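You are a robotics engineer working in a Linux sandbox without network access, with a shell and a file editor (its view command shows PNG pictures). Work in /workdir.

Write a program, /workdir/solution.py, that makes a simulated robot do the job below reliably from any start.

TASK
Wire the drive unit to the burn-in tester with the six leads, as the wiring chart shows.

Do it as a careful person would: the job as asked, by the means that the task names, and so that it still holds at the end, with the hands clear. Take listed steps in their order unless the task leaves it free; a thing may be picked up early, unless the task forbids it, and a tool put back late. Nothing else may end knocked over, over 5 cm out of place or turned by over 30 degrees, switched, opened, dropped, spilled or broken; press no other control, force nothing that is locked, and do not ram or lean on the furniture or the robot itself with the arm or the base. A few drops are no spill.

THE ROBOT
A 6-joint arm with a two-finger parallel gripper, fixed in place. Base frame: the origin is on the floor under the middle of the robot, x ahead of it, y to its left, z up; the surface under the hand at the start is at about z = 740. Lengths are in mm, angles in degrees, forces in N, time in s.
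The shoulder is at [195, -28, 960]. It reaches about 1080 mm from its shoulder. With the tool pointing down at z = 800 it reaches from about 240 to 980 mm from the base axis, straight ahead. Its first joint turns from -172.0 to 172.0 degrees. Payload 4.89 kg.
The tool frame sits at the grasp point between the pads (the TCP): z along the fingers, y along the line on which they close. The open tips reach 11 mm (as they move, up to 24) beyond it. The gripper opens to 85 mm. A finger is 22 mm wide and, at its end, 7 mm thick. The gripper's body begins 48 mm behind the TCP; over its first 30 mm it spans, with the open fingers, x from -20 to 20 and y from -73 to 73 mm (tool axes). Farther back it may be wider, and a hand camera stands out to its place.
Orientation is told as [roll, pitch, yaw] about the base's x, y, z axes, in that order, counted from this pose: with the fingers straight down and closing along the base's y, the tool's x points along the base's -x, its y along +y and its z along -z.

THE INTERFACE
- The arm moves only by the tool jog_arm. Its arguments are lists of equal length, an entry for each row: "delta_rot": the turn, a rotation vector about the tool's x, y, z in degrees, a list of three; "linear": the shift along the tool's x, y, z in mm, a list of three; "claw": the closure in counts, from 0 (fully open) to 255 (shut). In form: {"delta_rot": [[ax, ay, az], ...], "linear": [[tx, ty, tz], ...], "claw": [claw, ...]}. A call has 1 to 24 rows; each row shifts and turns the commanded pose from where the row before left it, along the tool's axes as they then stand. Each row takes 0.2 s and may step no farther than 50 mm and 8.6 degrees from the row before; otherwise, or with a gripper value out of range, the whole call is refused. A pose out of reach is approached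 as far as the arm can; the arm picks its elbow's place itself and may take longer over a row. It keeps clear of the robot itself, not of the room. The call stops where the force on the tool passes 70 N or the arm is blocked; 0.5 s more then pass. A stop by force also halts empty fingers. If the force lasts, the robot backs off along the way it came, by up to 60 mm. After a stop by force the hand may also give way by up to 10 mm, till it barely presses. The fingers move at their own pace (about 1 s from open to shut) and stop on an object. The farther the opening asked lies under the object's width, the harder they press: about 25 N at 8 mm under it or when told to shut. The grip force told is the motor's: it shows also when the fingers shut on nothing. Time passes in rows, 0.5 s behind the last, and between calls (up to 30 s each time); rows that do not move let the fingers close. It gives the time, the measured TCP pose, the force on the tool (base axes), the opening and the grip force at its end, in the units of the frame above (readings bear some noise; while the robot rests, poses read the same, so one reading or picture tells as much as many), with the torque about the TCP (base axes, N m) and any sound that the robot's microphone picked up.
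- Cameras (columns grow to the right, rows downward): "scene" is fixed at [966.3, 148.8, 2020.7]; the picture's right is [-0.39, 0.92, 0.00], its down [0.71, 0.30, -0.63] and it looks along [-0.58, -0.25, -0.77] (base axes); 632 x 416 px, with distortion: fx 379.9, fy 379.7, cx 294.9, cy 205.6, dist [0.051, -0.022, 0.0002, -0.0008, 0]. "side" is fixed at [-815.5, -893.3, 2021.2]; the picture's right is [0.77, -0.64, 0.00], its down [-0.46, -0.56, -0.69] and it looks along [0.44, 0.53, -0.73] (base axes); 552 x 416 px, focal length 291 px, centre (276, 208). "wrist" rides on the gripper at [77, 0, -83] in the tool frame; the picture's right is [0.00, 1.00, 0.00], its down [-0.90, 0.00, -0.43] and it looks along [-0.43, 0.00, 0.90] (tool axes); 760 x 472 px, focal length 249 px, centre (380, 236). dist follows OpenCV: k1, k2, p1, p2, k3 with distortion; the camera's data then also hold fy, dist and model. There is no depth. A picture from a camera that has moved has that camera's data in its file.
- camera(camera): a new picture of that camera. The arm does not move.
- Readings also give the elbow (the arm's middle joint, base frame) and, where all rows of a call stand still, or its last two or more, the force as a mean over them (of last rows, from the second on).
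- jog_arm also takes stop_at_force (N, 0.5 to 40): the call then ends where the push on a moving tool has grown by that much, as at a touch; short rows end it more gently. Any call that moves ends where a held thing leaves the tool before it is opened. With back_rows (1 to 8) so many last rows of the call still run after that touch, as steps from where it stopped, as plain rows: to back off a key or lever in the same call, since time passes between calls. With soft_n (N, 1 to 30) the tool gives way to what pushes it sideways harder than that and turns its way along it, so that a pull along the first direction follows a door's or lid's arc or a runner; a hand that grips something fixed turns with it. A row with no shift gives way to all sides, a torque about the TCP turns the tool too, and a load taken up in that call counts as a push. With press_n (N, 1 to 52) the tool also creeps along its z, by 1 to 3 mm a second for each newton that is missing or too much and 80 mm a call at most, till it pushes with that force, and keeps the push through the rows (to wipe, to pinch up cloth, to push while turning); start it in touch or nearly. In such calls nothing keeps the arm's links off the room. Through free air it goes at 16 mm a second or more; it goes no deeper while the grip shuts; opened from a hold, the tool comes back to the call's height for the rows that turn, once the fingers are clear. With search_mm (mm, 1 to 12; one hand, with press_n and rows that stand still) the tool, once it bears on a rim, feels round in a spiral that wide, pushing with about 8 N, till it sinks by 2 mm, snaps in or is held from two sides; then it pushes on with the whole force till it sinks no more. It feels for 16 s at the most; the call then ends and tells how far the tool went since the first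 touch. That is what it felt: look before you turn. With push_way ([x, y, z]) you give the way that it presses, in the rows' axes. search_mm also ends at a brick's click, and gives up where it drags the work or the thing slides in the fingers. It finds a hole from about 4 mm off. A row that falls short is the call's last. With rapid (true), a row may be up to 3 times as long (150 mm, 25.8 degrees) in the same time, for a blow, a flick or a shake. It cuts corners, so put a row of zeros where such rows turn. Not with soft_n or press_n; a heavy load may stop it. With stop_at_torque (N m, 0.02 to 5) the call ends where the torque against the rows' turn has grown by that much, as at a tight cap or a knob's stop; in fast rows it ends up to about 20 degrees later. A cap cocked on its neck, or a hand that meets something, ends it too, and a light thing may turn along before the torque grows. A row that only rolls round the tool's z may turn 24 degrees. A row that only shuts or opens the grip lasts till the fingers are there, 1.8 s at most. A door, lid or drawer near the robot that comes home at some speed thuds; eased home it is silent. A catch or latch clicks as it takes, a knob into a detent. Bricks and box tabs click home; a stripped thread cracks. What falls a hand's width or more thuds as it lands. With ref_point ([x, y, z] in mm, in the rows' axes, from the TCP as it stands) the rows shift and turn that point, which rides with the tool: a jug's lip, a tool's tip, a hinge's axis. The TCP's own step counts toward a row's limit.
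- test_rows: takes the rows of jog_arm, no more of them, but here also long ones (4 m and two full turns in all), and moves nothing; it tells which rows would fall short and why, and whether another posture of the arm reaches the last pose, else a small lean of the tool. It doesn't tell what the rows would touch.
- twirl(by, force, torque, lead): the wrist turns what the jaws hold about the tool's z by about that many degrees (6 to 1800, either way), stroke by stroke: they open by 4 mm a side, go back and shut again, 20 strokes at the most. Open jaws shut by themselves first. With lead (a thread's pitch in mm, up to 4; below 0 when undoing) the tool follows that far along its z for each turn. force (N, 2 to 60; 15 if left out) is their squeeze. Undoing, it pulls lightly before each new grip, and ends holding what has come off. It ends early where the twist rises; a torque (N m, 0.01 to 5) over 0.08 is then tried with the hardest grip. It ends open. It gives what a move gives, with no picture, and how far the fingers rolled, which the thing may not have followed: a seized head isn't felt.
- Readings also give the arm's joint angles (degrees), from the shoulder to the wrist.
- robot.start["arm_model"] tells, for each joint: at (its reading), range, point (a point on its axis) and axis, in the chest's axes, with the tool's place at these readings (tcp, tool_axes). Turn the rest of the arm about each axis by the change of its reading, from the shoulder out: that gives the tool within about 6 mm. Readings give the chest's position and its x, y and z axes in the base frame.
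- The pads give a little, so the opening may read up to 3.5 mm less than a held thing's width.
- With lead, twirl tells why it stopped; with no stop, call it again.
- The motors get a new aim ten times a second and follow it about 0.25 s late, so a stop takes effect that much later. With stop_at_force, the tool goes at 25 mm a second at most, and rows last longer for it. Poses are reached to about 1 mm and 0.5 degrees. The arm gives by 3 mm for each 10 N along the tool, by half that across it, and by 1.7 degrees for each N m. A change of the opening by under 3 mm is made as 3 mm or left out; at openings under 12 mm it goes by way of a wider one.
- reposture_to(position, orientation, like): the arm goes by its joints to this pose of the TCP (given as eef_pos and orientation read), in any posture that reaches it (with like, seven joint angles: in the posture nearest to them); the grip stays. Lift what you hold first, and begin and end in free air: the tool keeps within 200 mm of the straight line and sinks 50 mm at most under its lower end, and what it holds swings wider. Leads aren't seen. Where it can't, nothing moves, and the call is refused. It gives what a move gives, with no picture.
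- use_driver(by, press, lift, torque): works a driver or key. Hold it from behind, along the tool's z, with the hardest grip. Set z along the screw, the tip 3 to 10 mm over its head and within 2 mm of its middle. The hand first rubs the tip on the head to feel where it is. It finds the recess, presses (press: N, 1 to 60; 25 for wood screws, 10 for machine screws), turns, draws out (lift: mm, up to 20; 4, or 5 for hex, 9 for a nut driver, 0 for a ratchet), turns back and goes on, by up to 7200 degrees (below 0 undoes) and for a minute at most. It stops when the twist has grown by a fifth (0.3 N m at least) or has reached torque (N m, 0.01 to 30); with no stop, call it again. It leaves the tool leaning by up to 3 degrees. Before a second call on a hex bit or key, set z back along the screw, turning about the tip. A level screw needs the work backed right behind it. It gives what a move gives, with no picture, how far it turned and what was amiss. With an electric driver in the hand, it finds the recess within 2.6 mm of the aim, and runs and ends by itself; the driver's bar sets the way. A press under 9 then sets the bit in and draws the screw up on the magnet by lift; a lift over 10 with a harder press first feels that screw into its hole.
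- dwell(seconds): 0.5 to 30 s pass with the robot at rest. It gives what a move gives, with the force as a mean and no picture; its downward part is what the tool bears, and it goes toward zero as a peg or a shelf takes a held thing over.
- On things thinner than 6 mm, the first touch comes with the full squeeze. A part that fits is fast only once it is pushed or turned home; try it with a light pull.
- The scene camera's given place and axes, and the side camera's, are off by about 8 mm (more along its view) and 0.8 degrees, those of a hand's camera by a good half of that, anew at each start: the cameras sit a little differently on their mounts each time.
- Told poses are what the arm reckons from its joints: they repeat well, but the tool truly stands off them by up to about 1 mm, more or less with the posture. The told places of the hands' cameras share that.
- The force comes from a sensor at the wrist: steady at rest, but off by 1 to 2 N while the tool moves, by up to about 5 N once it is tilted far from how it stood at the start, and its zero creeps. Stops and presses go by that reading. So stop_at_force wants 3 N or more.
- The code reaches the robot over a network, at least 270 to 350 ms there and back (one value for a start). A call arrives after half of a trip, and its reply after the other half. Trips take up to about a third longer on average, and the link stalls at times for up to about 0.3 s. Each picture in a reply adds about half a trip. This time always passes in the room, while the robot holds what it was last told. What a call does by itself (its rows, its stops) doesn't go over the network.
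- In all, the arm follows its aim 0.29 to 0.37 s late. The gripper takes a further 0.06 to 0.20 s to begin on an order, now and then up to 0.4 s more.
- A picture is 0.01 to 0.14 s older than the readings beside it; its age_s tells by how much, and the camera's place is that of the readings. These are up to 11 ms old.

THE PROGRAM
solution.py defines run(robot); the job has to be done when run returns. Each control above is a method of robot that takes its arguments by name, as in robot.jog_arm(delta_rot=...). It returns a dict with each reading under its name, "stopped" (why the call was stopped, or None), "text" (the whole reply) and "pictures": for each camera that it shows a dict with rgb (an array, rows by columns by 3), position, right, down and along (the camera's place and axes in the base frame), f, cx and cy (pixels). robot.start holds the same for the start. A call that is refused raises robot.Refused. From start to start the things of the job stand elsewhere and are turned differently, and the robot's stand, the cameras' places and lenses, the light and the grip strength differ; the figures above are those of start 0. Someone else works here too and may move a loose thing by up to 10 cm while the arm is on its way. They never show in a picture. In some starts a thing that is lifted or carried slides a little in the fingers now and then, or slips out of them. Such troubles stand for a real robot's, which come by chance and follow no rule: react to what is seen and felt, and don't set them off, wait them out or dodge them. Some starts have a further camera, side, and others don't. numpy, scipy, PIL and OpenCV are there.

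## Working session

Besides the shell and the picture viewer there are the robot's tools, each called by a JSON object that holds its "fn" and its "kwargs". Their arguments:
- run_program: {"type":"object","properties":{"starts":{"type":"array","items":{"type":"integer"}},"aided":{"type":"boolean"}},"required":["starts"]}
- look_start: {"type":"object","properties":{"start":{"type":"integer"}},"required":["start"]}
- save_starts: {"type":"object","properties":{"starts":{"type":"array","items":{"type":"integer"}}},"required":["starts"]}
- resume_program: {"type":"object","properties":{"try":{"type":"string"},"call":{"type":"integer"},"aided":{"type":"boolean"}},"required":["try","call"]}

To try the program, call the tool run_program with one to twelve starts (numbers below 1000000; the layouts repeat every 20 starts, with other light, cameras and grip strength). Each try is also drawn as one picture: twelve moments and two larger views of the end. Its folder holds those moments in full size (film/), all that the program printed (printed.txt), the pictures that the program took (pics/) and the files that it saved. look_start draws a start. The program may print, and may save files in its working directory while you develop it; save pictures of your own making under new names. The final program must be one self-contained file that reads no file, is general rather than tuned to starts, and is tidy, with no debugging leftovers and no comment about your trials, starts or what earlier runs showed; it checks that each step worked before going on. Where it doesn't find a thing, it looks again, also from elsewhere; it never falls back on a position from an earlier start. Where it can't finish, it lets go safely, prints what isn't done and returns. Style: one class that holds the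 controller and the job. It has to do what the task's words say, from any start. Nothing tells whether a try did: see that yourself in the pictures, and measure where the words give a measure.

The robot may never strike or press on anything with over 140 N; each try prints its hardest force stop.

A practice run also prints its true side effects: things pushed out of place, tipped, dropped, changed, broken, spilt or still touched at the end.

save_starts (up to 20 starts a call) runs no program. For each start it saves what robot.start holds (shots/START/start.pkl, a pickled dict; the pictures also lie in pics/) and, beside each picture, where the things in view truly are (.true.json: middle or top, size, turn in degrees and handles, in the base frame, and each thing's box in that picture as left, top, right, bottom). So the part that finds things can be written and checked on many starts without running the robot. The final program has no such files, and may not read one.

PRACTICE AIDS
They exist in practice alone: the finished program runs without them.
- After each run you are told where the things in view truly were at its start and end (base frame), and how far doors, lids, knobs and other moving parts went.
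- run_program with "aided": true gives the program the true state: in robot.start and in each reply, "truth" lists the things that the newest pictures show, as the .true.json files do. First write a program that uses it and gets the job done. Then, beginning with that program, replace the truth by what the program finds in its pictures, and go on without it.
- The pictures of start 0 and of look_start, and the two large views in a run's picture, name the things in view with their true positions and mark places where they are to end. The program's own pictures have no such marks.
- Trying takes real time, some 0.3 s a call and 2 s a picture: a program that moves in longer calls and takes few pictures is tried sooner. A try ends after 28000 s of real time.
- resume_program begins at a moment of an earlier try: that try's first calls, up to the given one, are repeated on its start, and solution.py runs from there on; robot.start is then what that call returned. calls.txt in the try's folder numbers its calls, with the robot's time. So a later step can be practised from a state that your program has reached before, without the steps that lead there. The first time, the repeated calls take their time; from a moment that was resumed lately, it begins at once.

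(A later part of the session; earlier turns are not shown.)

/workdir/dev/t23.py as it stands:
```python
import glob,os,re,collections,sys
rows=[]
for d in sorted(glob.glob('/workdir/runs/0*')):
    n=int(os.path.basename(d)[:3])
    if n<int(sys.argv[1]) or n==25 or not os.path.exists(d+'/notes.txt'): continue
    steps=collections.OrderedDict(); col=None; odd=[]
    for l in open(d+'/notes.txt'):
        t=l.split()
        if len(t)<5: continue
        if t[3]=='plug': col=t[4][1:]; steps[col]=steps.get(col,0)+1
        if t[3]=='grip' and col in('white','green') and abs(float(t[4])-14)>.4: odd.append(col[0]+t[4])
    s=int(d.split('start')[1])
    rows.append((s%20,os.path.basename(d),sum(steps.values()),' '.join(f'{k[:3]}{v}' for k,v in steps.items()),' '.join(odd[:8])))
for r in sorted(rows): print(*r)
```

```bash
cd /workdir/dev; python3 t23.py 36; grep -v " down \[\| seat " ../runs/036_start29/notes.txt | cut -c1-150 | sed 's/stopped in row \([0-9]*\): the force on the tool changed by as much as was asked.*got/row \1/' | awk '/plug \[white/{f=1} f' | grep -v " blocked \| order " | head -150
```

```text
9 036_start29 57 red2 gre3 yel6 bla3 whi2 blu41 
9 036_start49 18 red2 gre4 yel5 bla2 whi2 blu3 
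9 036_start69 32 red2 gre3 yel4 bla2 whi12 blu9 w11.2
9 036_start89 22 gre2 yel7 bla2 red3 whi2 blu6 
10 036_start30 18 gre2 red2 whi2 blu5 yel4 bla3 
12 036_start32 23 gre2 red2 bla2 whi2 blu8 yel7 
13 036_start33 15 gre2 red3 blu3 yel2 bla2 whi3 
16 036_start36 15 red3 bla2 gre2 whi2 blu2 yel4 
749s p93 c339 plug [white [226.3 -664.0 745.5] -69.0 0.67] 0 [[white [228.6 -661.4 745.5] -66.0 0.91]]
752s p94 c341 pre 0.88 3.00 0.50 0.00
760s p95 c345 grip 14.1 [-1.71 1.33 1.25] 0.00
760s p95 c345 carry False False
785s p96 c351 stage 14.1 [-1.80 0.40 0.00] False
790s p97 c354 front 14.1 [-0.40 1.10 0.20] [0.20 0.00 0.19]
796s p97 c356 push 12.8 True 14.1 [-3.00 1.90 0.00]
809s p99 c363 plug [white [235.9 -565.4 745.5] -138.0 0.79] 1 [[white [237.4 -564.0 745.5] -138.0 0.92]]
814s p100 c365 pre 0.82 3.49 0.60 1.00
822s p101 c369 grip 14.1 [-1.80 0.48 1.65] 0.00
822s p101 c369 carry False False
835s p102 c375 stage 14.1 [-1.30 1.60 -0.10] False
840s p103 c378 front 14.1 [-0.80 1.90 0.30] [0.83 -0.13 -0.14]
847s p103 c380 push 12.8 True 14.1 [-2.70 3.20 -0.50]
859s p105 c387 plug [blue [343.8 -587.6 746.0] -135.0 0.82] 0 [[blue [344.6 -586.9 746.0] -135.0 0.88]]
864s p106 c389 pre 0.27 3.47 1.81 1.00
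884s p110 c400 plug [blue [344.0 -589.2 746.0] -134.0 0.82] 0 [[blue [344.4 -588.2 746.0] -134.0 0.88]]
889s p111 c402 pre 0.37 1.47 1.23 -6.0
912s p115 c413 plug [blue [344.0 -589.2 746.0] -134.0 0.82] 0 [[blue [344.6 -588.4 746.0] -133.0 0.88]]
914s p116 c415 draw [blue [344.6 -588.4 746.0] -133.0 0.88] [7.3 [377.2 -553.3 746.0] -127.0 [320.7 -496.8 746.0] -41.7]
925s p116 c419 pinch 0.00
947s p121 c431 plug [blue [346.5 -592.2 746.0] -125.0 0.82] 0 [[blue [346.7 -591.6 746.0] -125.0 0.88]]
952s p122 c433 pre 0.84 2.50 1.04 0.00
960s p123 c437 grip 11.5 [-0.86 0.26 1.43] 0.00
960s p123 c437 carry False True
979s p124 c443 stage 11.5 [-0.90 1.70 0.00] False
984s p125 c446 front 11.5 [-1.40 0.20 0.40] [0.96 -0.28 -0.30]
991s p125 c448 push 16.6 True 11.5 [-1.70 2.40 0.20]
1003s p127 c455 plug [blue [443.4 -376.9 746.0] 130.0 0.82] 1 [[blue [443.3 -377.7 746.0] 126.0 0.88]]
1006s p128 c457 draw [blue [443.3 -377.7 746.0] 126.0 0.88] [18.0 [484.0 -436.8 746.0] -63.0 [514.0 -436.8 746.0] -30.1]
1018s p128 c461 pinch 2.60
1024s p128 c464 drawn [-0.40 -0.47 4.20] 2.60
1044s p133 c476 plug [blue [443.5 -391.3 746.0] -207.0 0.83] 1 [[blue [443.9 -391.4 746.0] -212.0 0.89]]
1047s p134 c478 draw [blue [443.9 -391.4 746.0] -212.0 0.89] [33.6 [493.7 -424.7 746.0] -38.0 [532.4 -435.1 746.0] -21.9]
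1061s p134 c482 pinch 2.60
1068s p134 c485 drawn [0.06 0.62 4.10] 2.60
1088s p139 c497 plug [blue [486.1 -381.5 746.0] -220.0 0.79] 1 [[blue [487.8 -382.0 746.0] 114.0 0.88]]
1091s p140 c499 draw [blue [487.8 -382.0 746.0] 114.0 0.88] [25.1 [467.5 -469.7 746.0] -0.02 [442.5 -513.0 746.0] 56.1]
1104s p140 c503 pinch 2.90
1112s p140 c506 drawn [0.32 -0.09 5.7] 2.90
1136s p145 c518 plug [blue [469.5 -393.1 746.0] -220.0 0.81] 1 [[blue [470.0 -393.3 746.0] 129.0 0.88]]
1138s p146 c520 draw [blue [470.0 -393.3 746.0] 129.0 0.88] [35.0 [391.1 -503.2 746.0] -107.0 [348.7 -545.6 746.0] -96.3]
1152s p146 c524 pinch 0.00
1176s p151 c536 plug [blue [467.5 -391.7 746.0] -219.0 0.81] 1 [[blue [468.4 -392.0 746.0] 130.0 0.88]]
1179s p152 c538 draw [blue [468.4 -392.0 746.0] 130.0 0.88] [33.3 [399.4 -488.8 746.0] 27.7 [342.8 -545.4 746.0] 59.2]
1194s p152 c542 pinch 3.20
1203s p152 c545 drawn [0.53 0.06 3.90] 3.20
1225s p157 c557 plug [blue [455.3 -410.7 746.0] 120.0 0.83] 1 [[blue [455.9 -410.6 746.0] 115.0 0.88]]
1228s p158 c559 draw [blue [455.9 -410.6 746.0] 115.0 0.88] [18.6 [447.5 -504.3 746.0] 10.0 [397.5 -504.3 746.0] -1.97]
1240s p158 c563 pinch 4.50
1244s p158 c565 snag stopped in row 8: the force on the tool changed by as much as was asked; the commanded pose now lies on the row's line, as far al
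1246s p158 c566 drawn [48.9 -0.72 15.1] 4.50
1268s p160 c576 home white 0 1.25 10.0 True 14.1
1289s p164 c589 plug [blue [449.3 -419.8 746.0] 127.0 0.83] 1 [[blue [450.2 -419.5 746.0] 121.0 0.88]]
1292s p165 c591 draw [blue [450.2 -419.5 746.0] 121.0 0.88] [31.5 [463.7 -503.7 746.0] 15.0 [435.4 -532.0 746.0] 36.4]
1306s p165 c595 pinch 5.8
1311s p165 c597 snag stopped in row 11: the force on the tool changed by as much as was asked; the commanded pose now lies on the row's line, as far a
1312s p165 c598 drawn [26.3 28.1 15.1] 4.50
1334s p167 c608 home white 0 0.93 9.8 True 14.1
1358s p171 c621 plug [blue [453.7 -428.9 746.0] 122.0 0.84] 1 [[blue [453.5 -428.9 746.0] 119.0 0.89]]
1360s p172 c623 draw [blue [453.5 -428.9 746.0] 119.0 0.89] [24.9 [431.9 -517.8 746.0] 11.0 [325.7 -546.2 746.0] 14.9]
1373s p172 c627 pinch 4.50
1378s p172 c629 snag stopped in row 8: the force on the tool changed by as much as was asked; the commanded pose now lies on the row's line, as far al
1379s p172 c630 drawn [105.9 28.1 14.7] 4.50
1401s p174 c640 home white 0 0.93 8.0 True 14.1
1422s p178 c653 plug [blue [458.2 -431.2 746.0] 119.0 0.83] 1 [[blue [458.1 -430.9 746.0] 115.0 0.88]]
1425s p179 c655 draw [blue [458.1 -430.9 746.0] 115.0 0.88] [44.5 [431.5 -518.9 746.0] 2.50 [325.2 -547.4 746.0] 8.9]
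1439s p179 c659 pinch 4.80
1443s p179 c661 snag stopped in row 7: the force on the tool changed by as much as was asked; the commanded pose now lies on the row's line, as far al
1444s p179 c662 drawn [105.5 28.9 14.9] 4.80
1466s p181 c672 home white 0 1.05 9.8 True 14.1
1487s p185 c685 plug [blue [457.5 -432.9 746.0] 121.0 0.84] 1 [[blue [457.9 -432.5 746.0] 117.0 0.88]]
1490s p186 c687 draw [blue [457.9 -432.5 746.0] 117.0 0.88] [53.0 [396.7 -521.7 746.0] 15.0 [310.1 -571.7 746.0] 36.8]
1503s p186 c691 pinch 3.20
1514s p186 c695 drawn [0.28 0.20 4.90] 3.20
1538s p188 c705 home white 0 1.30 10.2 True 14.1
1561s p192 c718 plug [blue [486.8 -487.3 746.0] 42.0 0.70] 1 [[blue [486.1 -487.5 746.0] 40.0 0.73]]
1566s p193 c720 pre 0.67 4.45 0.28 -6.0
1573s p194 c724 grip 2.90 [3.80 0.63 6.6] 0.00
1596s p198 c735 plug [blue [487.7 -482.8 746.0] 47.0 0.72] 1 [[blue [487.3 -482.9 746.0] 45.0 0.75]]
1601s p199 c737 pre 0.69 3.51 0.49 -1.00
1607s p199 c740 STOP stopped in row 1: the force on the tool passed its limit at 70 N (the readings are from after the stop); the commanded pose is no
1607s p200 c741 grip 3.20 [0.58 1.39 4.80] 0.00
1631s p204 c752 plug [blue [486.9 -479.3 746.0] 49.0 0.74] 1 [[blue [486.4 -479.3 746.0] 47.0 0.77]]
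1634s p205 c754 draw [blue [486.4 -479.3 746.0] 47.0 0.77] [7.3 [335.6 -568.6 746.0] 35.0 [309.6 -553.6 746.0] 1.20]
1647s p205 c758 pinch 3.20
1652s p205 c760 snag stopped in row 9: the force on the tool changed by as much as was asked; the commanded pose now lies on the row's line, as far al
1654s p205 c761 drawn [21.9 -15.2 13.1] 3.20
1674s p210 c773 plug [blue [488.3 -487.7 746.0] 47.0 0.72] 1 [[blue [487.1 -488.3 746.0] 44.0 0.75]]
1679s p211 c775 pre 0.66 4.43 -1.54 -5.0
1686s p212 c779 grip 3.20 [0.61 1.25 8.3] 0.00
1709s p213 c788 home blue 0 0.93 7.0 True 11.2
1729s p213 c797 home white 0 0.93 9.1 True 14.1
1750s p217 c810 plug [blue [487.5 -481.6 746.0] 52.0 0.72] 1 [[blue [487.4 -481.8 746.0] 49.0 0.78]]
1753s p218 c812 draw [blue [487.4 -481.8 746.0] 49.0 0.78] [7.7 [349.2 -582.9 746.0] -125.0 [320.2 -590.7 746.0] -144.3]
1765s p218 c816 pinch 4.50
1770s p218 c818 snag stopped in row 9: the force on the tool changed by as much as was asked; the commanded pose now lies on the row's line, as far al
1772s p218 c819 drawn [27.6 7.0 17.3] 4.50
1793s p220 c829 home white 0 1.38 5.8 True 14.1
1815s p224 c842 plug [blue [491.0 -483.4 746.0] 50.0 0.72] 1 [[blue [490.8 -484.0 746.0] 46.0 0.76]]
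1820s p225 c844 pre 0.66 4.51 -0.23 -1.00
1827s p226 c848 grip 2.90 [1.07 0.42 8.2] 0.00
1851s p230 c859 plug [blue [490.3 -481.9 746.0] 50.0 0.75] 1 [[blue [490.3 -481.9 746.0] 47.0 0.80]]
1854s p231 c861 draw [blue [490.3 -481.9 746.0] 47.0 0.80] [7.0 [366.2 -571.3 746.0] 18.5 [327.5 -561.0 746.0] -11.1]
1866s p231 c865 pinch 3.50
1871s p231 c867 snag stopped in row 10: the force on the tool changed by as much as was asked; the commanded pose now lies on the row's line, as far a
1873s p231 c868 drawn [38.2 -12.4 16.4] 3.50
1895s p233 c878 home white 0 1.18 10.2 True 14.1
1917s p237 c891 plug [blue [492.6 -490.4 746.0] 43.0 0.68] 1 [[blue [491.1 -489.6 746.0] 41.0 0.70]]
1922s p238 c893 pre 0.66 6.0 -0.74 -4.00
1930s p239 c897 grip 12.2 [0.55 0.83 1.48] 0.00
1930s p239 c897 lay down blue [373.0 -421.8 765.5] 3.42 0.00
1933s p239 c898 snag stopped in row 2: the held thing left the tool; the commanded pose is now the measured one [6.8 5.2 -1.30] [2.90 2.10 0.30]
1958s p240 c909 home white 0 1.55 10.1 True 14.1
1979s p244 c922 plug [blue [487.6 -483.4 746.0] 47.0 0.71] 1 [[blue [486.8 -483.8 746.0] 44.0 0.73]]
1981s p245 c924 draw [blue [486.8 -483.8 746.0] 44.0 0.73] [11.7 [316.2 -575.5 746.0] -104.9 [347.2 -459.6 746.0] -171.2]
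1993s p245 c928 pinch 0.00
2014s p250 c940 plug [blue [487.2 -482.4 746.0] 47.0 0.70] 1 [[blue [487.6 -482.5 746.0] 44.0 0.74]]
2019s p251 c942 pre 0.69 3.49 -0.88 -4.00
2026s p252 c946 grip 3.50 [2.18 -0.22 5.4] 0.00
2048s p256 c957 plug [blue [487.4 -482.5 746.0] 48.0 0.71] 1 [[blue [487.0 -482.9 746.0] 46.0 0.75]]
2051s p257 c959 draw [blue [487.0 -482.9 746.0] 46.0 0.75] [18.7 [384.1 -545.8 746.0] 28.5 [258.5 -579.5 746.0] 21.1]
2065s p257 c963 pinch 4.50
2070s p257 c965 snag stopped in row 8: the force on the tool changed by as much as was asked; the commanded pose now lies on the row's line, as far al
2071s p257 c966 drawn [124.5 34.1 20.7] 3.80
2093s p259 c976 home white 0 1.30 9.9 True 14.1
2114s p263 c989 plug [blue [487.5 -483.9 746.0] 48.0 0.71] 1 [[blue [486.7 -483.8 746.0] 46.0 0.74]]
2119s p264 c991 pre 0.69 4.45 -1.00 -4.00
2127s p265 c995 grip 12.5 [0.49 0.71 2.35] 0.00
2127s p265 c995 carry True True
2140s p265 c999 snag stopped in row 7: the force on the tool changed by as much as was asked; the commanded pose now lies on the row's line, as far al
2142s p266 c1001 stage 12.2 [-2.00 0.20 -0.30] False
2142s p266 c1001 lay down blue [373.0 -421.8 765.5] 3.27 0.00
2145s p266 c1002 snag stopped in row 2: the force on the tool changed by as much as was asked; the commanded pose now lies on the row's line, as far a
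2178s p267 c1014 home blue 0 0.93 10.5 True 11.2
2199s p271 c1027 plug [blue [452.1 -548.3 746.0] 9.0 0.60] 1 [[blue [448.7 -546.4 746.0] 2.00 0.64]]
2202s p272 c1029 draw [blue [448.7 -546.4 746.0] 2.00 0.64] [25.5 [345.8 -556.6 746.0] -120.8 [239.5 -528.1 746.0] -166.8]
2214s p272 c1033 pinch 3.20
2221s p272 c1035 snag stopped in row 18: the force on the tool changed by as much as was asked; the commanded pose now lies on the row's line, as far 
2222s p272 c1036 drawn [77.9 -19.7 19.2] 3.20
2245s p274 c1046 home white 0 2.38 11.4 True 14.1
2269s p278 c1059 plug [blue [450.6 -555.9 746.0] -16.0 0.78] 1 [[blue [448.2 -552.7 746.0] -19.0 0.84]]
2273s p279 c1061 pre 0.62 12.0 0.27 0.00
2292s p283 c1072 plug [blue [450.2 -554.9 746.0] -15.0 0.79] 1 [[blue [448.0 -552.4 746.0] -20.0 0.84]]
2295s p284 c1074 draw [blue [448.0 -552.4 746.0] -20.0 0.84] [3.74 [361.2 -552.4 746.0] 11.4 [254.9 -523.9 746.0] -32.3]
2307s p284 c1078 pinch 3.50
2311s p284 c1080 snag stopped in row 9: the force on the tool changed by as much as was asked; the commanded pose now lies on the row's line, as far a
2313s p284 c1081 drawn [104.0 -30.6 17.3] 3.50
2334s p286 c1091 home white 0 2.30 10.8 True 14.1
2357s p290 c1104 plug [blue [454.2 -556.7 746.0] -8.0 0.73] 1 [[blue [451.4 -554.7 746.0] -15.0 0.84]]
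```

```bash
cd /workdir/dev; cat seq.py; python3 seq.py 036_start29 0 999; python3 -c "
import cv2; a=cv2.imread('../pics/seq.png'); print(a.shape)"
```

```text
# seq.py run lo hi : ortho views of the overview pictures
from util import *
r=sys.argv[1]; w,D=load(r)
ims=[]
lo=int(sys.argv[2]) if len(sys.argv)>2 else 0
hi=int(sys.argv[3]) if len(sys.argv)>3 else 9999
for i,L in enumerate(D['log']):
    if (i>7 or "resumed" in open(f"/workdir/runs/{r}/notes.txt").read()) and lo<=i<=hi and L['pic']['position'][2]>1070:
        v=w.make_view(L['pic'])
        R,O=np.meshgrid(np.arange(-390,390,1.6),np.arange(-10,330,1.6))
        im=u8(w.sample(v,v.rgb,w.panel_point(w.middle,R,-34,O)),1.1).copy()
        cv2.putText(im,f"p{i} {L['t']:.0f}s",(5,200),0,.5,(0,0,0),1); ims.append(im)
save('seq.png',grid(ims[:32],4))
(1704, 1952, 3)
```

```bash
cd /workdir/dev; python3 seq.py 036_start29 90 200
```

```text
(no output)
```

View /workdir/pics/seq.png

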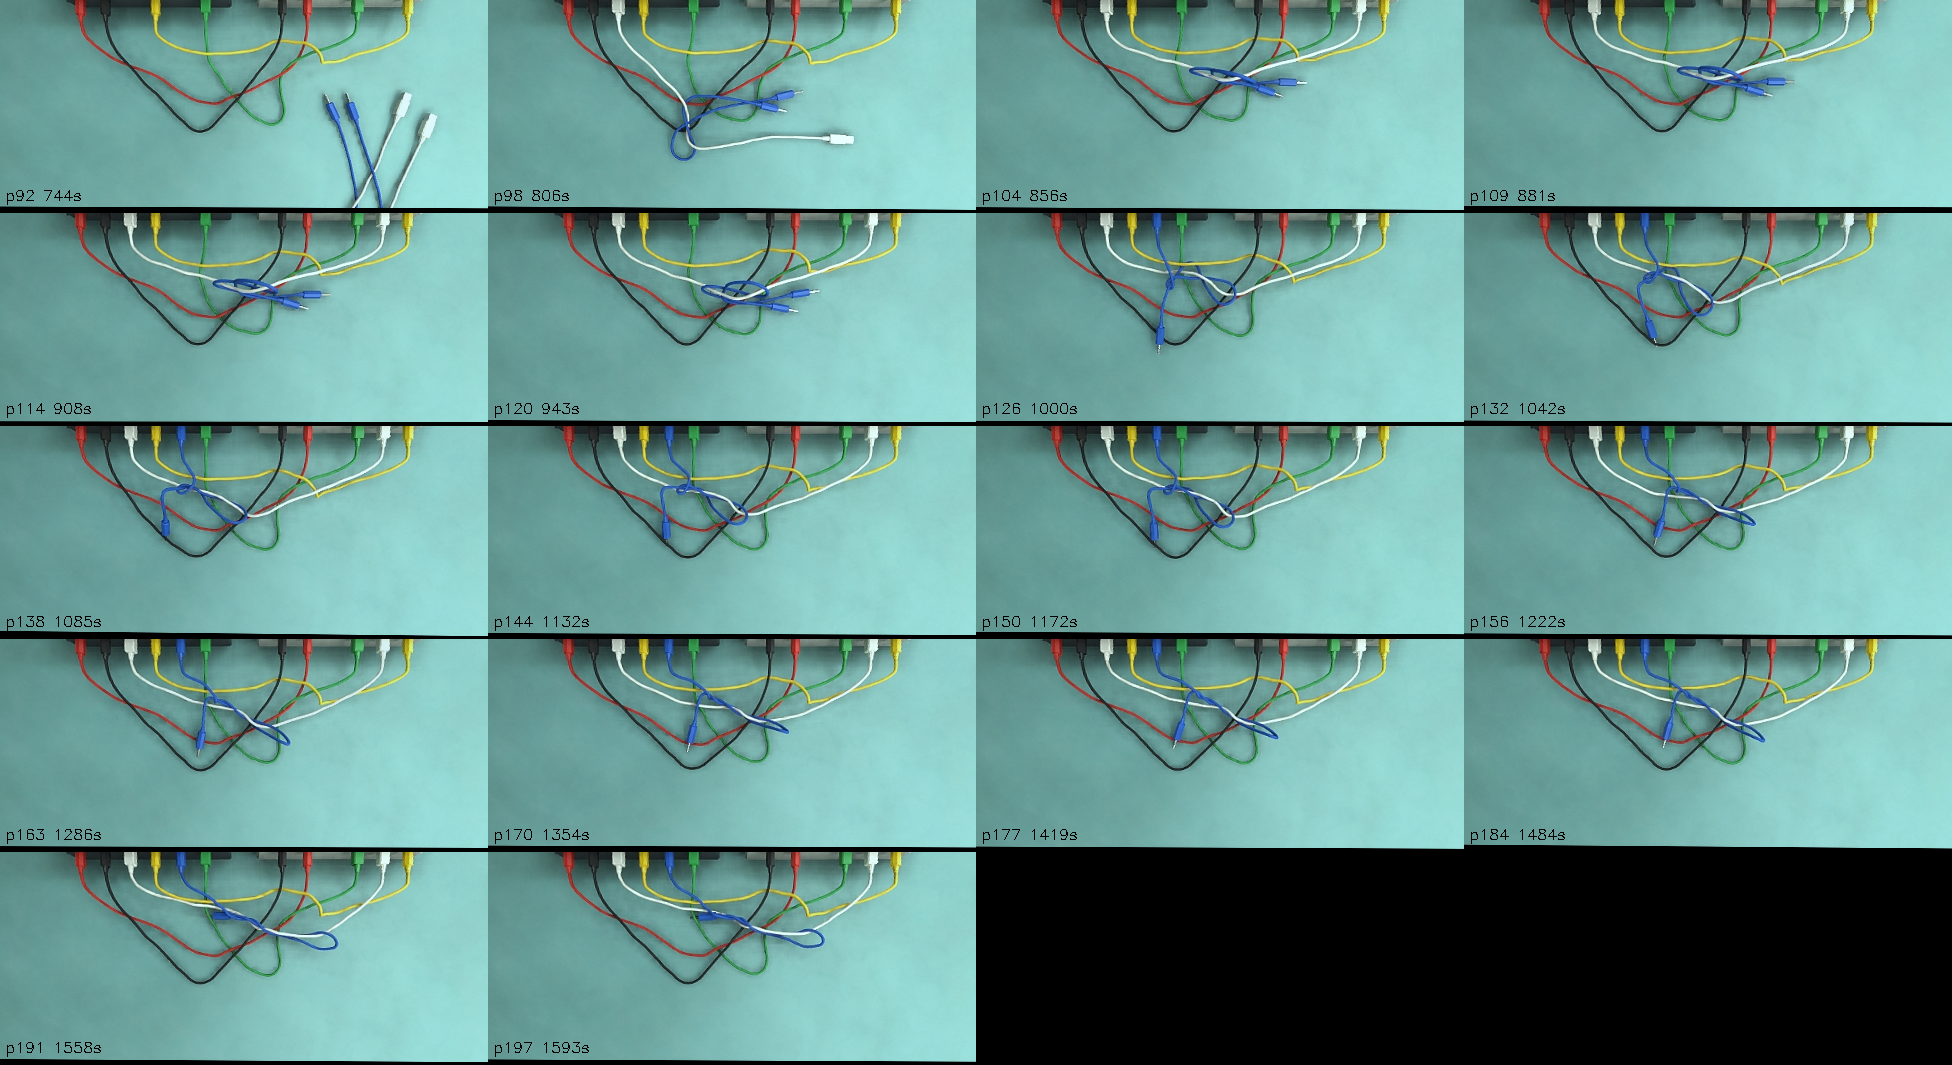

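```bash
cd /workdir/dev; f() { sed 's/stopped in row \([0-9]*\): the force on the tool changed by as much as was asked.*got/row \1/' | grep -v " down \[\| seat \| order " | cut -c1-130; }; cat ../runs/036_start29/notes.txt | f | awk '{t=$1+0} t>2357' | grep -v " blocked \| pre \| home " | head -70; python3 seq.py 036_start29 270 999; cp ../pics/seq.png ../pics/t2.png;  grep -n "plug \[white" ../runs/036_start69/notes.txt | head -1
```

```text
2367s p292 c1110 grip 11.5 [0.29 0.60 1.54] 0.00
2367s p292 c1110 lay down blue [330.6 -532.1 765.5] 3.00 0.00
2428s p298 c1139 plug [blue [373.5 -551.4 746.0] -63.0 0.53] 1 [[blue [375.8 -546.0 746.0] -58.0 0.66]]
2431s p299 c1141 draw [blue [375.8 -546.0 746.0] -58.0 0.66] [20.7 [361.7 -522.1 746.0] -64.4 [390.0 -493.8 746.0] 21.6]
2442s p299 c1145 pinch 11.5
2463s p304 c1157 plug [blue [375.5 -557.5 746.0] -65.0 0.54] 1 [[blue [377.1 -552.1 746.0] -62.0 0.59]]
2487s p309 c1170 plug [blue [375.5 -557.5 746.0] -65.0 0.56] 1 [[blue [377.1 -552.2 746.0] -62.0 0.60]]
2490s p310 c1172 draw [blue [377.1 -552.2 746.0] -62.0 0.60] [11.3 [368.7 -537.0 746.0] -84.0 [308.1 -572.0 746.0] -166.5]
2502s p310 c1176 pinch 12.5
2524s p315 c1188 plug [blue [371.2 -562.6 746.0] -74.0 0.51] 1 []
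2528s p316 c1190 draw [blue [371.2 -562.6 746.0] -74.0 0.51] [22.2 [361.6 -570.3 746.0] 22.4 [265.0 -544.4 746.0] -38.8]
2542s p316 c1194 pinch 3.50
2547s p316 c1196 snag row 11 [70.3 -21.7 3.00] [5.0 -0.10 0.20]
2548s p316 c1197 drawn [93.8 -27.5 17.8] 3.50
2620s p324 c1233 plug [blue [375.1 -566.7 746.0] -93.0 0.50] 1 [[blue [374.4 -560.2 746.0] -96.0 0.50]]
2646s p329 c1246 plug [blue [375.1 -566.7 746.0] -93.0 0.50] 1 [[blue [375.4 -561.3 746.0] -94.0 0.50]]
2650s p330 c1248 draw [blue [375.4 -561.3 746.0] -94.0 0.50] [56.7 [448.7 -509.8 746.0] 28.5 [519.4 -439.1 746.0] 45.9]
2663s p330 c1252 pinch 2.90
2674s p330 c1256 drawn [0.04 -0.20 3.60] 2.90
2696s p335 c1268 plug [blue [459.0 -526.0 746.0] -97.0 0.73] 1 [[blue [458.7 -523.7 746.0] -91.0 0.77]]
2720s p340 c1281 plug [blue [458.8 -526.0 746.0] -98.0 0.72] 1 [[blue [458.7 -524.2 746.0] -91.0 0.77]]
2723s p341 c1283 draw [blue [458.7 -524.2 746.0] -91.0 0.77] [41.3 [462.4 -493.3 746.0] -79.7 [492.4 -441.4 746.0] -34.4]
2736s p341 c1287 pinch 12.2
2758s p346 c1299 plug [blue [463.0 -523.6 746.0] -85.0 0.69] 1 [[blue [462.5 -522.4 746.0] -82.0 0.75]]
2768s p348 c1305 grip 12.2 [-0.80 0.51 1.77] 0.00
2768s p348 c1305 lay down blue [339.1 -540.6 765.5] 3.08 0.00
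2809s p352 c1321 plug [blue [366.4 -556.6 746.0] -56.0 0.69] 1 [[blue [367.5 -553.2 746.0] -55.0 0.73]]
2812s p353 c1323 draw [blue [367.5 -553.2 746.0] -55.0 0.73] [4.15 [342.2 -512.7 746.0] -101.1 [303.5 -523.0 746.0] -37.2]
2824s p353 c1327 pinch 3.20
2831s p353 c1330 drawn [0.06 -0.31 4.60] 3.20
2852s p358 c1342 plug [blue [360.3 -552.5 746.0] -46.0 0.65] 1 [[blue [360.3 -552.3 746.0] -48.0 0.76]]
2862s p360 c1348 grip 12.2 [-0.65 0.77 0.64] 0.00
2862s p360 c1348 carry True True
2879s p361 c1354 stage 12.2 [-0.90 1.20 -0.20] False
152:616s p75 c283 plug [white [228.4 -663.1 745.5] -70.0 0.86] 0 [[white [230.4 -660.2 745.5] -67.0 0.92]]
```

View /workdir/pics/t2.png

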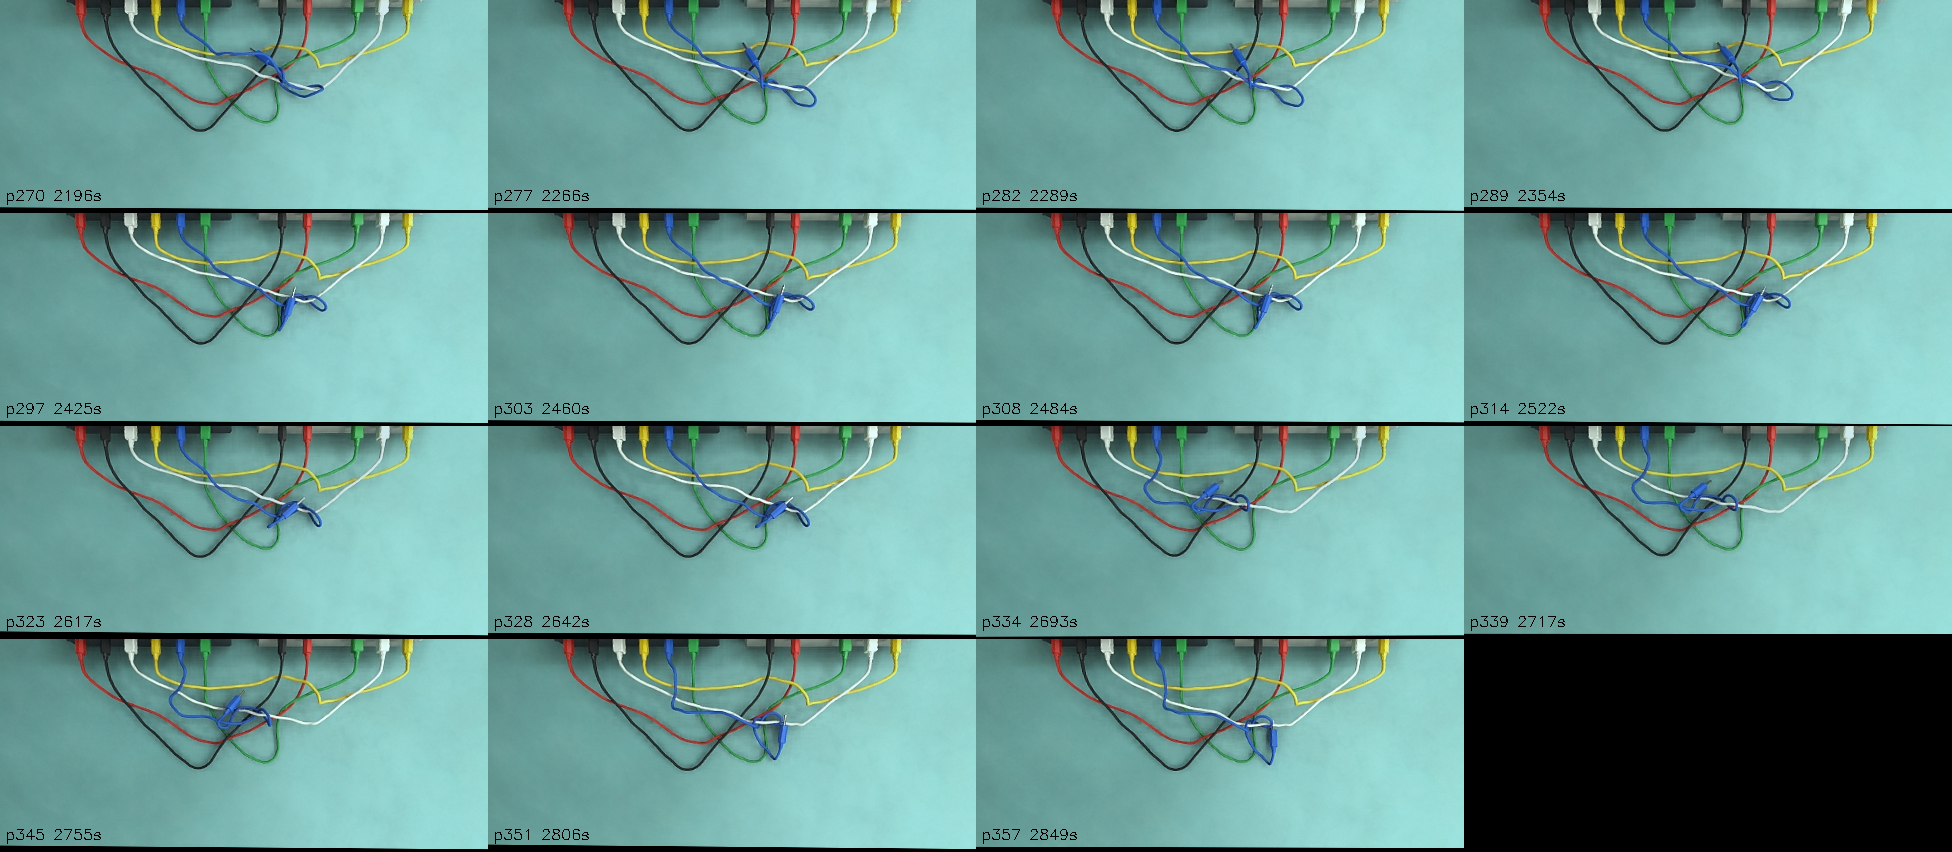

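```bash
cd /workdir/dev; grep -n "setbacks" job.py | cut -c1-170; f() { sed 's/stopped in row \([0-9]*\): the force on the tool changed by as much as was asked.*got/row \1/' | grep -v " down \[\| seat \| order " | cut -c1-130; }; cat ../runs/036_start69/notes.txt | f | awk '{t=$1+0} t>615' | grep -v " blocked \| home \| stage " | head -100; python3 seq.py 036_start69 73 999
```

```text
72:        self.setbacks = Counter()  # by colour, the steps since a plug last went in
707:        return area < 16 + (2 + self.setbacks[plug.colour]) ** 2 and self.hand_fits(grip, plug.heading)
820:                         limit=min(6 + self.setbacks[plug.colour], 16)) and self.holds(plug.colour)
899:        if arrived and self.ease((front - 3 * inward + 18 * UP, rot), (front, rot), limit=8 + self.setbacks[colour]):
993:                          limit=min(5 + self.setbacks[plug.colour] / 3, 9), step=3.5)
1014:        patience = min(self.setbacks[colour] // 8 for colour in self.loose)
1015:        plugs = {colour: pair for colour, pair in self.loose.items() if self.setbacks[colour] // 8 == patience}
1059:            return room < 0 and self.setbacks[colour] < 2, not free, askew, room < 60, abs(room)
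1128:                self.setbacks[colour] += 1
1131:                    self.setbacks[colour] = self.misses[colour] = 0
616s p75 c283 plug [white [228.4 -663.1 745.5] -70.0 0.86] 0 [[white [230.4 -660.2 745.5] -67.0 0.92]]
619s p76 c285 pre 0.88 3.00 -0.24 0.00
626s p77 c289 grip 14.1 [-0.69 0.11 1.83] 0.00
626s p77 c289 carry False False
656s p79 c298 front 14.1 [-0.90 0.20 1.00] [-0.96 -0.63 0.06]
661s p79 c300 push 7.8 False 14.1 [-0.20 -1.10 0.10]
663s p79 c301 rock 10.7 False 14.1 [-13.5 10.0 1.71]
665s p79 c302 rock 10.9 False 14.1 [-17.3 13.6 7.9]
668s p79 c303 rock 12.9 True 14.1 [-13.6 10.1 0.53]
681s p81 c310 plug [white [242.7 -558.7 745.5] -138.0 0.88] 1 [[white [244.7 -557.1 745.5] -137.0 0.92]]
686s p82 c312 pre 0.87 5.00 1.29 0.00
693s p83 c316 grip 14.1 [-0.70 0.38 2.36] 0.00
693s p83 c316 carry False False
711s p85 c325 front 14.1 [-1.30 0.20 0.50] [-1.05 -0.42 0.18]
717s p85 c327 push 11.9 True 14.1 [-1.80 0.50 -0.10]
729s p87 c334 plug [blue [324.3 -562.7 746.0] -160.0 0.79] 0 [[blue [324.8 -562.2 746.0] -158.0 0.85]]
734s p88 c336 pre 0.85 5.0 2.95 -1.00
741s p89 c340 grip 12.5 [-0.88 -0.22 2.32] 0.00
741s p89 c340 carry False True
765s p91 c349 front 12.0 [-1.40 0.10 0.50] [-0.69 -0.69 -0.34]
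770s p91 c351 push 0.98 False 12.0 [-2.00 0.00 0.80]
787s p91 c352 search 6.3 False 12.5 [3.70 -5.3 -3.98]
790s p91 c353 rock 17.2 True 12.0 [-11.5 3.87 -3.85]
802s p93 c360 plug [blue [362.0 -535.8 746.0] -177.0 0.82] 1 [[blue [363.4 -533.4 746.0] -175.0 0.86]]
805s p94 c362 draw [blue [363.4 -533.4 746.0] -175.0 0.86] [20.2 [457.3 -520.1 746.0] 15.5 [465.0 -491.1 746.0] 54.1]
818s p94 c366 pinch 3.20
825s p94 c369 drawn [-0.05 0.03 4.60] 2.90
872s p101 c394 plug [blue [379.6 -557.0 746.0] -149.0 0.80] 1 [[blue [380.4 -554.1 746.0] -146.0 0.85]]
875s p102 c396 draw [blue [380.4 -554.1 746.0] -146.0 0.85] [39.5 [467.9 -501.8 746.0] 13.7 [482.9 -475.8 746.0] 31.1]
893s p102 c400 pinch 4.80
900s p102 c403 snag row 4 [0.57 -1.13 6.4] [-2.10 -2.80 3.30]
901s p102 c404 drawn [-0.53 0.67 14.7] 4.50
921s p107 c416 plug [blue [372.2 -526.5 746.0] -162.0 0.81] 1 [[blue [373.3 -525.6 746.0] -160.0 0.86]]
924s p108 c418 draw [blue [373.3 -525.6 746.0] -160.0 0.86] [31.4 [451.7 -496.4 746.0] 24.5 [486.7 -435.8 746.0] 58.2]
937s p108 c422 pinch 2.40
945s p108 c425 drawn [-0.16 -0.38 4.60] 2.40
966s p113 c437 plug [blue [412.6 -491.8 746.0] -148.0 0.77] 1 [[blue [412.6 -491.6 746.0] -147.0 0.82]]
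969s p114 c439 draw [blue [412.6 -491.6 746.0] -147.0 0.82] [24.2 [472.5 -451.9 746.0] -144.0 [498.5 -436.9 746.0] -147.1]
983s p114 c443 pinch 3.20
990s p114 c446 drawn [0.20 0.02 4.30] 3.20
1013s p119 c458 plug [blue [422.7 -466.9 746.0] -158.0 0.79] 1 [[blue [422.2 -467.0 746.0] -158.0 0.84]]
1015s p120 c460 draw [blue [422.2 -467.0 746.0] -158.0 0.84] [15.7 [484.1 -440.8 746.0] 25.5 [513.0 -433.1 746.0] 19.3]
1029s p120 c464 pinch 2.90
1035s p120 c467 drawn [0.65 -0.31 4.10] 2.90
1055s p125 c479 plug [blue [443.2 -454.6 746.0] -161.0 0.80] 1 [[blue [443.2 -454.6 746.0] -161.0 0.86]]
1058s p126 c481 draw [blue [443.2 -454.6 746.0] -161.0 0.86] [30.7 [483.7 -441.1 746.0] 20.9 [512.7 -433.3 746.0] 19.2]
1071s p126 c485 pinch 2.90
1077s p126 c488 drawn [-0.01 -0.26 4.20] 2.90
1097s p131 c500 plug [blue [448.3 -447.9 746.0] -162.0 0.83] 1 [[blue [447.9 -448.3 746.0] -161.0 0.89]]
1103s p132 c502 pre 0.84 5.0 2.43 0.00
1110s p133 c506 grip 11.5 [-0.27 -0.01 2.01] 0.00
1110s p133 c506 carry True True
1127s p133 c510 snag row 14 [7.4 5.5 -2.90] [6.0 3.80 -2.80]
1129s p134 c512 lay down blue [382.9 -428.0 765.5] 1.63 0.00
1185s p139 c539 plug [blue [393.0 -454.6 746.0] -76.0 0.77] 1 [[blue [392.2 -454.3 746.0] -77.0 0.82]]
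1189s p140 c541 pre 0.80 3.00 -1.38 1.00
1196s p141 c545 grip 11.5 [-0.56 0.09 1.37] 0.00
1196s p141 c545 carry False True
1219s p143 c554 front 11.5 [1.30 1.70 0.80] [-0.70 -0.25 -0.29]
1225s p143 c556 push 11.7 False 11.5 [1.00 -1.30 -0.80]
1226s p143 c557 rock 16.8 True 11.5 [-9.8 9.4 -0.41]
1265s p148 c578 plug [white [650.3 -462.3 745.5] -22.0 0.61] 0 []
1268s p149 c580 draw [white [650.3 -462.3 745.5] -22.0 0.61] [57.7 [441.1 -559.9 745.5] -29.5 [251.1 -559.9 745.5] -6.0]
1280s p149 c584 pinch 0.00
1300s p154 c596 plug [white [650.9 -462.6 745.5] -19.0 0.61] 0 []
1302s p155 c598 draw [white [650.9 -462.6 745.5] -19.0 0.61] [72.7 [425.8 -546.2 745.5] -41.5 [232.7 -597.9 745.5] 10.4]
1313s p155 c602 pinch 0.00
1334s p160 c614 plug [white [649.8 -464.1 745.5] -18.0 0.62] 0 []
1336s p161 c616 draw [white [649.8 -464.1 745.5] -18.0 0.62] [72.2 [445.8 -555.6 745.5] -33.0 [245.8 -555.6 745.5] -6.0]
1348s p161 c620 pinch 0.00
1368s p166 c632 plug [white [601.9 -452.7 745.5] -14.0 0.76] 0 [[white [598.8 -452.8 745.5] -11.0 0.79]]
1371s p167 c634 draw [white [598.8 -452.8 745.5] -11.0 0.79] [20.0 [533.4 -464.7 745.5] 41.5 [465.8 -446.6 745.5] -2.32]
1383s p167 c638 pinch 3.50
1387s p167 c640 snag row 4 [64.3 -18.8 -2.00] [4.10 -0.90 0.40]
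1388s p167 c641 drawn [67.6 -19.9 14.0] 3.50
1408s p172 c653 plug [white [603.9 -450.7 745.5] -5.0 0.74] 0 [[white [598.3 -450.1 745.5] -3.00 0.79]]
1411s p173 c655 draw [white [598.3 -450.1 745.5] -3.00 0.79] [29.8 [559.2 -448.2 745.5] 16.7 [479.2 -448.2 745.5] 18.7]
1423s p173 c659 pinch 0.00
1444s p178 c671 plug [white [604.8 -449.1 745.5] -3.00 0.76] 0 [[white [598.7 -448.4 745.5] -2.00 0.79]]
1447s p179 c673 draw [white [598.7 -448.4 745.5] -2.00 0.79] [23.4 [515.6 -480.9 745.5] -127.5 [452.0 -417.2 745.5] -125.9]
1460s p179 c677 pinch 3.20
1465s p179 c679 snag row 9 [49.6 -48.1 -0.30] [2.60 -1.70 1.70]
1466s p179 c680 drawn [62.1 -63.2 11.5] 3.20
1532s p186 c714 plug [white [598.5 -442.7 745.5] 2.00 0.77] 0 [[white [594.8 -441.7 745.5] 4.00 0.79]]
1534s p187 c716 draw [white [594.8 -441.7 745.5] 4.00 0.79] [22.1 [519.8 -471.3 745.5] 47.5 [452.2 -453.2 745.5] -2.51]
1548s p187 c720 pinch 2.90
1552s p187 c722 snag row 8 [53.5 -16.4 -0.10] [3.20 -0.40 0.30]
1553s p187 c723 drawn [67.5 -20.3 12.9] 2.90
1601s p194 c748 plug [white [596.8 -438.8 745.5] 8.0 0.78] 0 [[white [593.4 -439.2 745.5] 9.0 0.80]]
1604s p195 c750 draw [white [593.4 -439.2 745.5] 9.0 0.80] [35.0 [552.1 -447.3 745.5] 31.6 [482.1 -447.3 745.5] 15.6]
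1617s p195 c754 pinch 2.40
1626s p195 c757 drawn [0.43 -0.06 3.70] 2.40
1648s p200 c769 plug [white [548.3 -411.3 745.5] 23.0 0.74] 0 [[white [546.2 -412.3 745.5] 23.0 0.76]]
1652s p201 c771 pre 0.66 0.03 -0.75 -2.00
1658s p202 c775 grip 11.2 [-0.95 0.61 1.47] 4.30
1658s p202 c775 straighten white 67.7 55
1685s p202 c782 snag row 9 [-3.94 -13.1 0.00] [-2.80 -3.60 -0.10]
1734s p208 c808 plug [white [472.9 -297.8 745.5] 97.0 0.81] 0 [[white [472.8 -299.8 745.5] 99.0 0.89]]
1740s p209 c810 pre 0.81 6.5 2.25 0.00
1747s p210 c814 grip 14.1 [-1.26 0.41 1.64] 0.00
```

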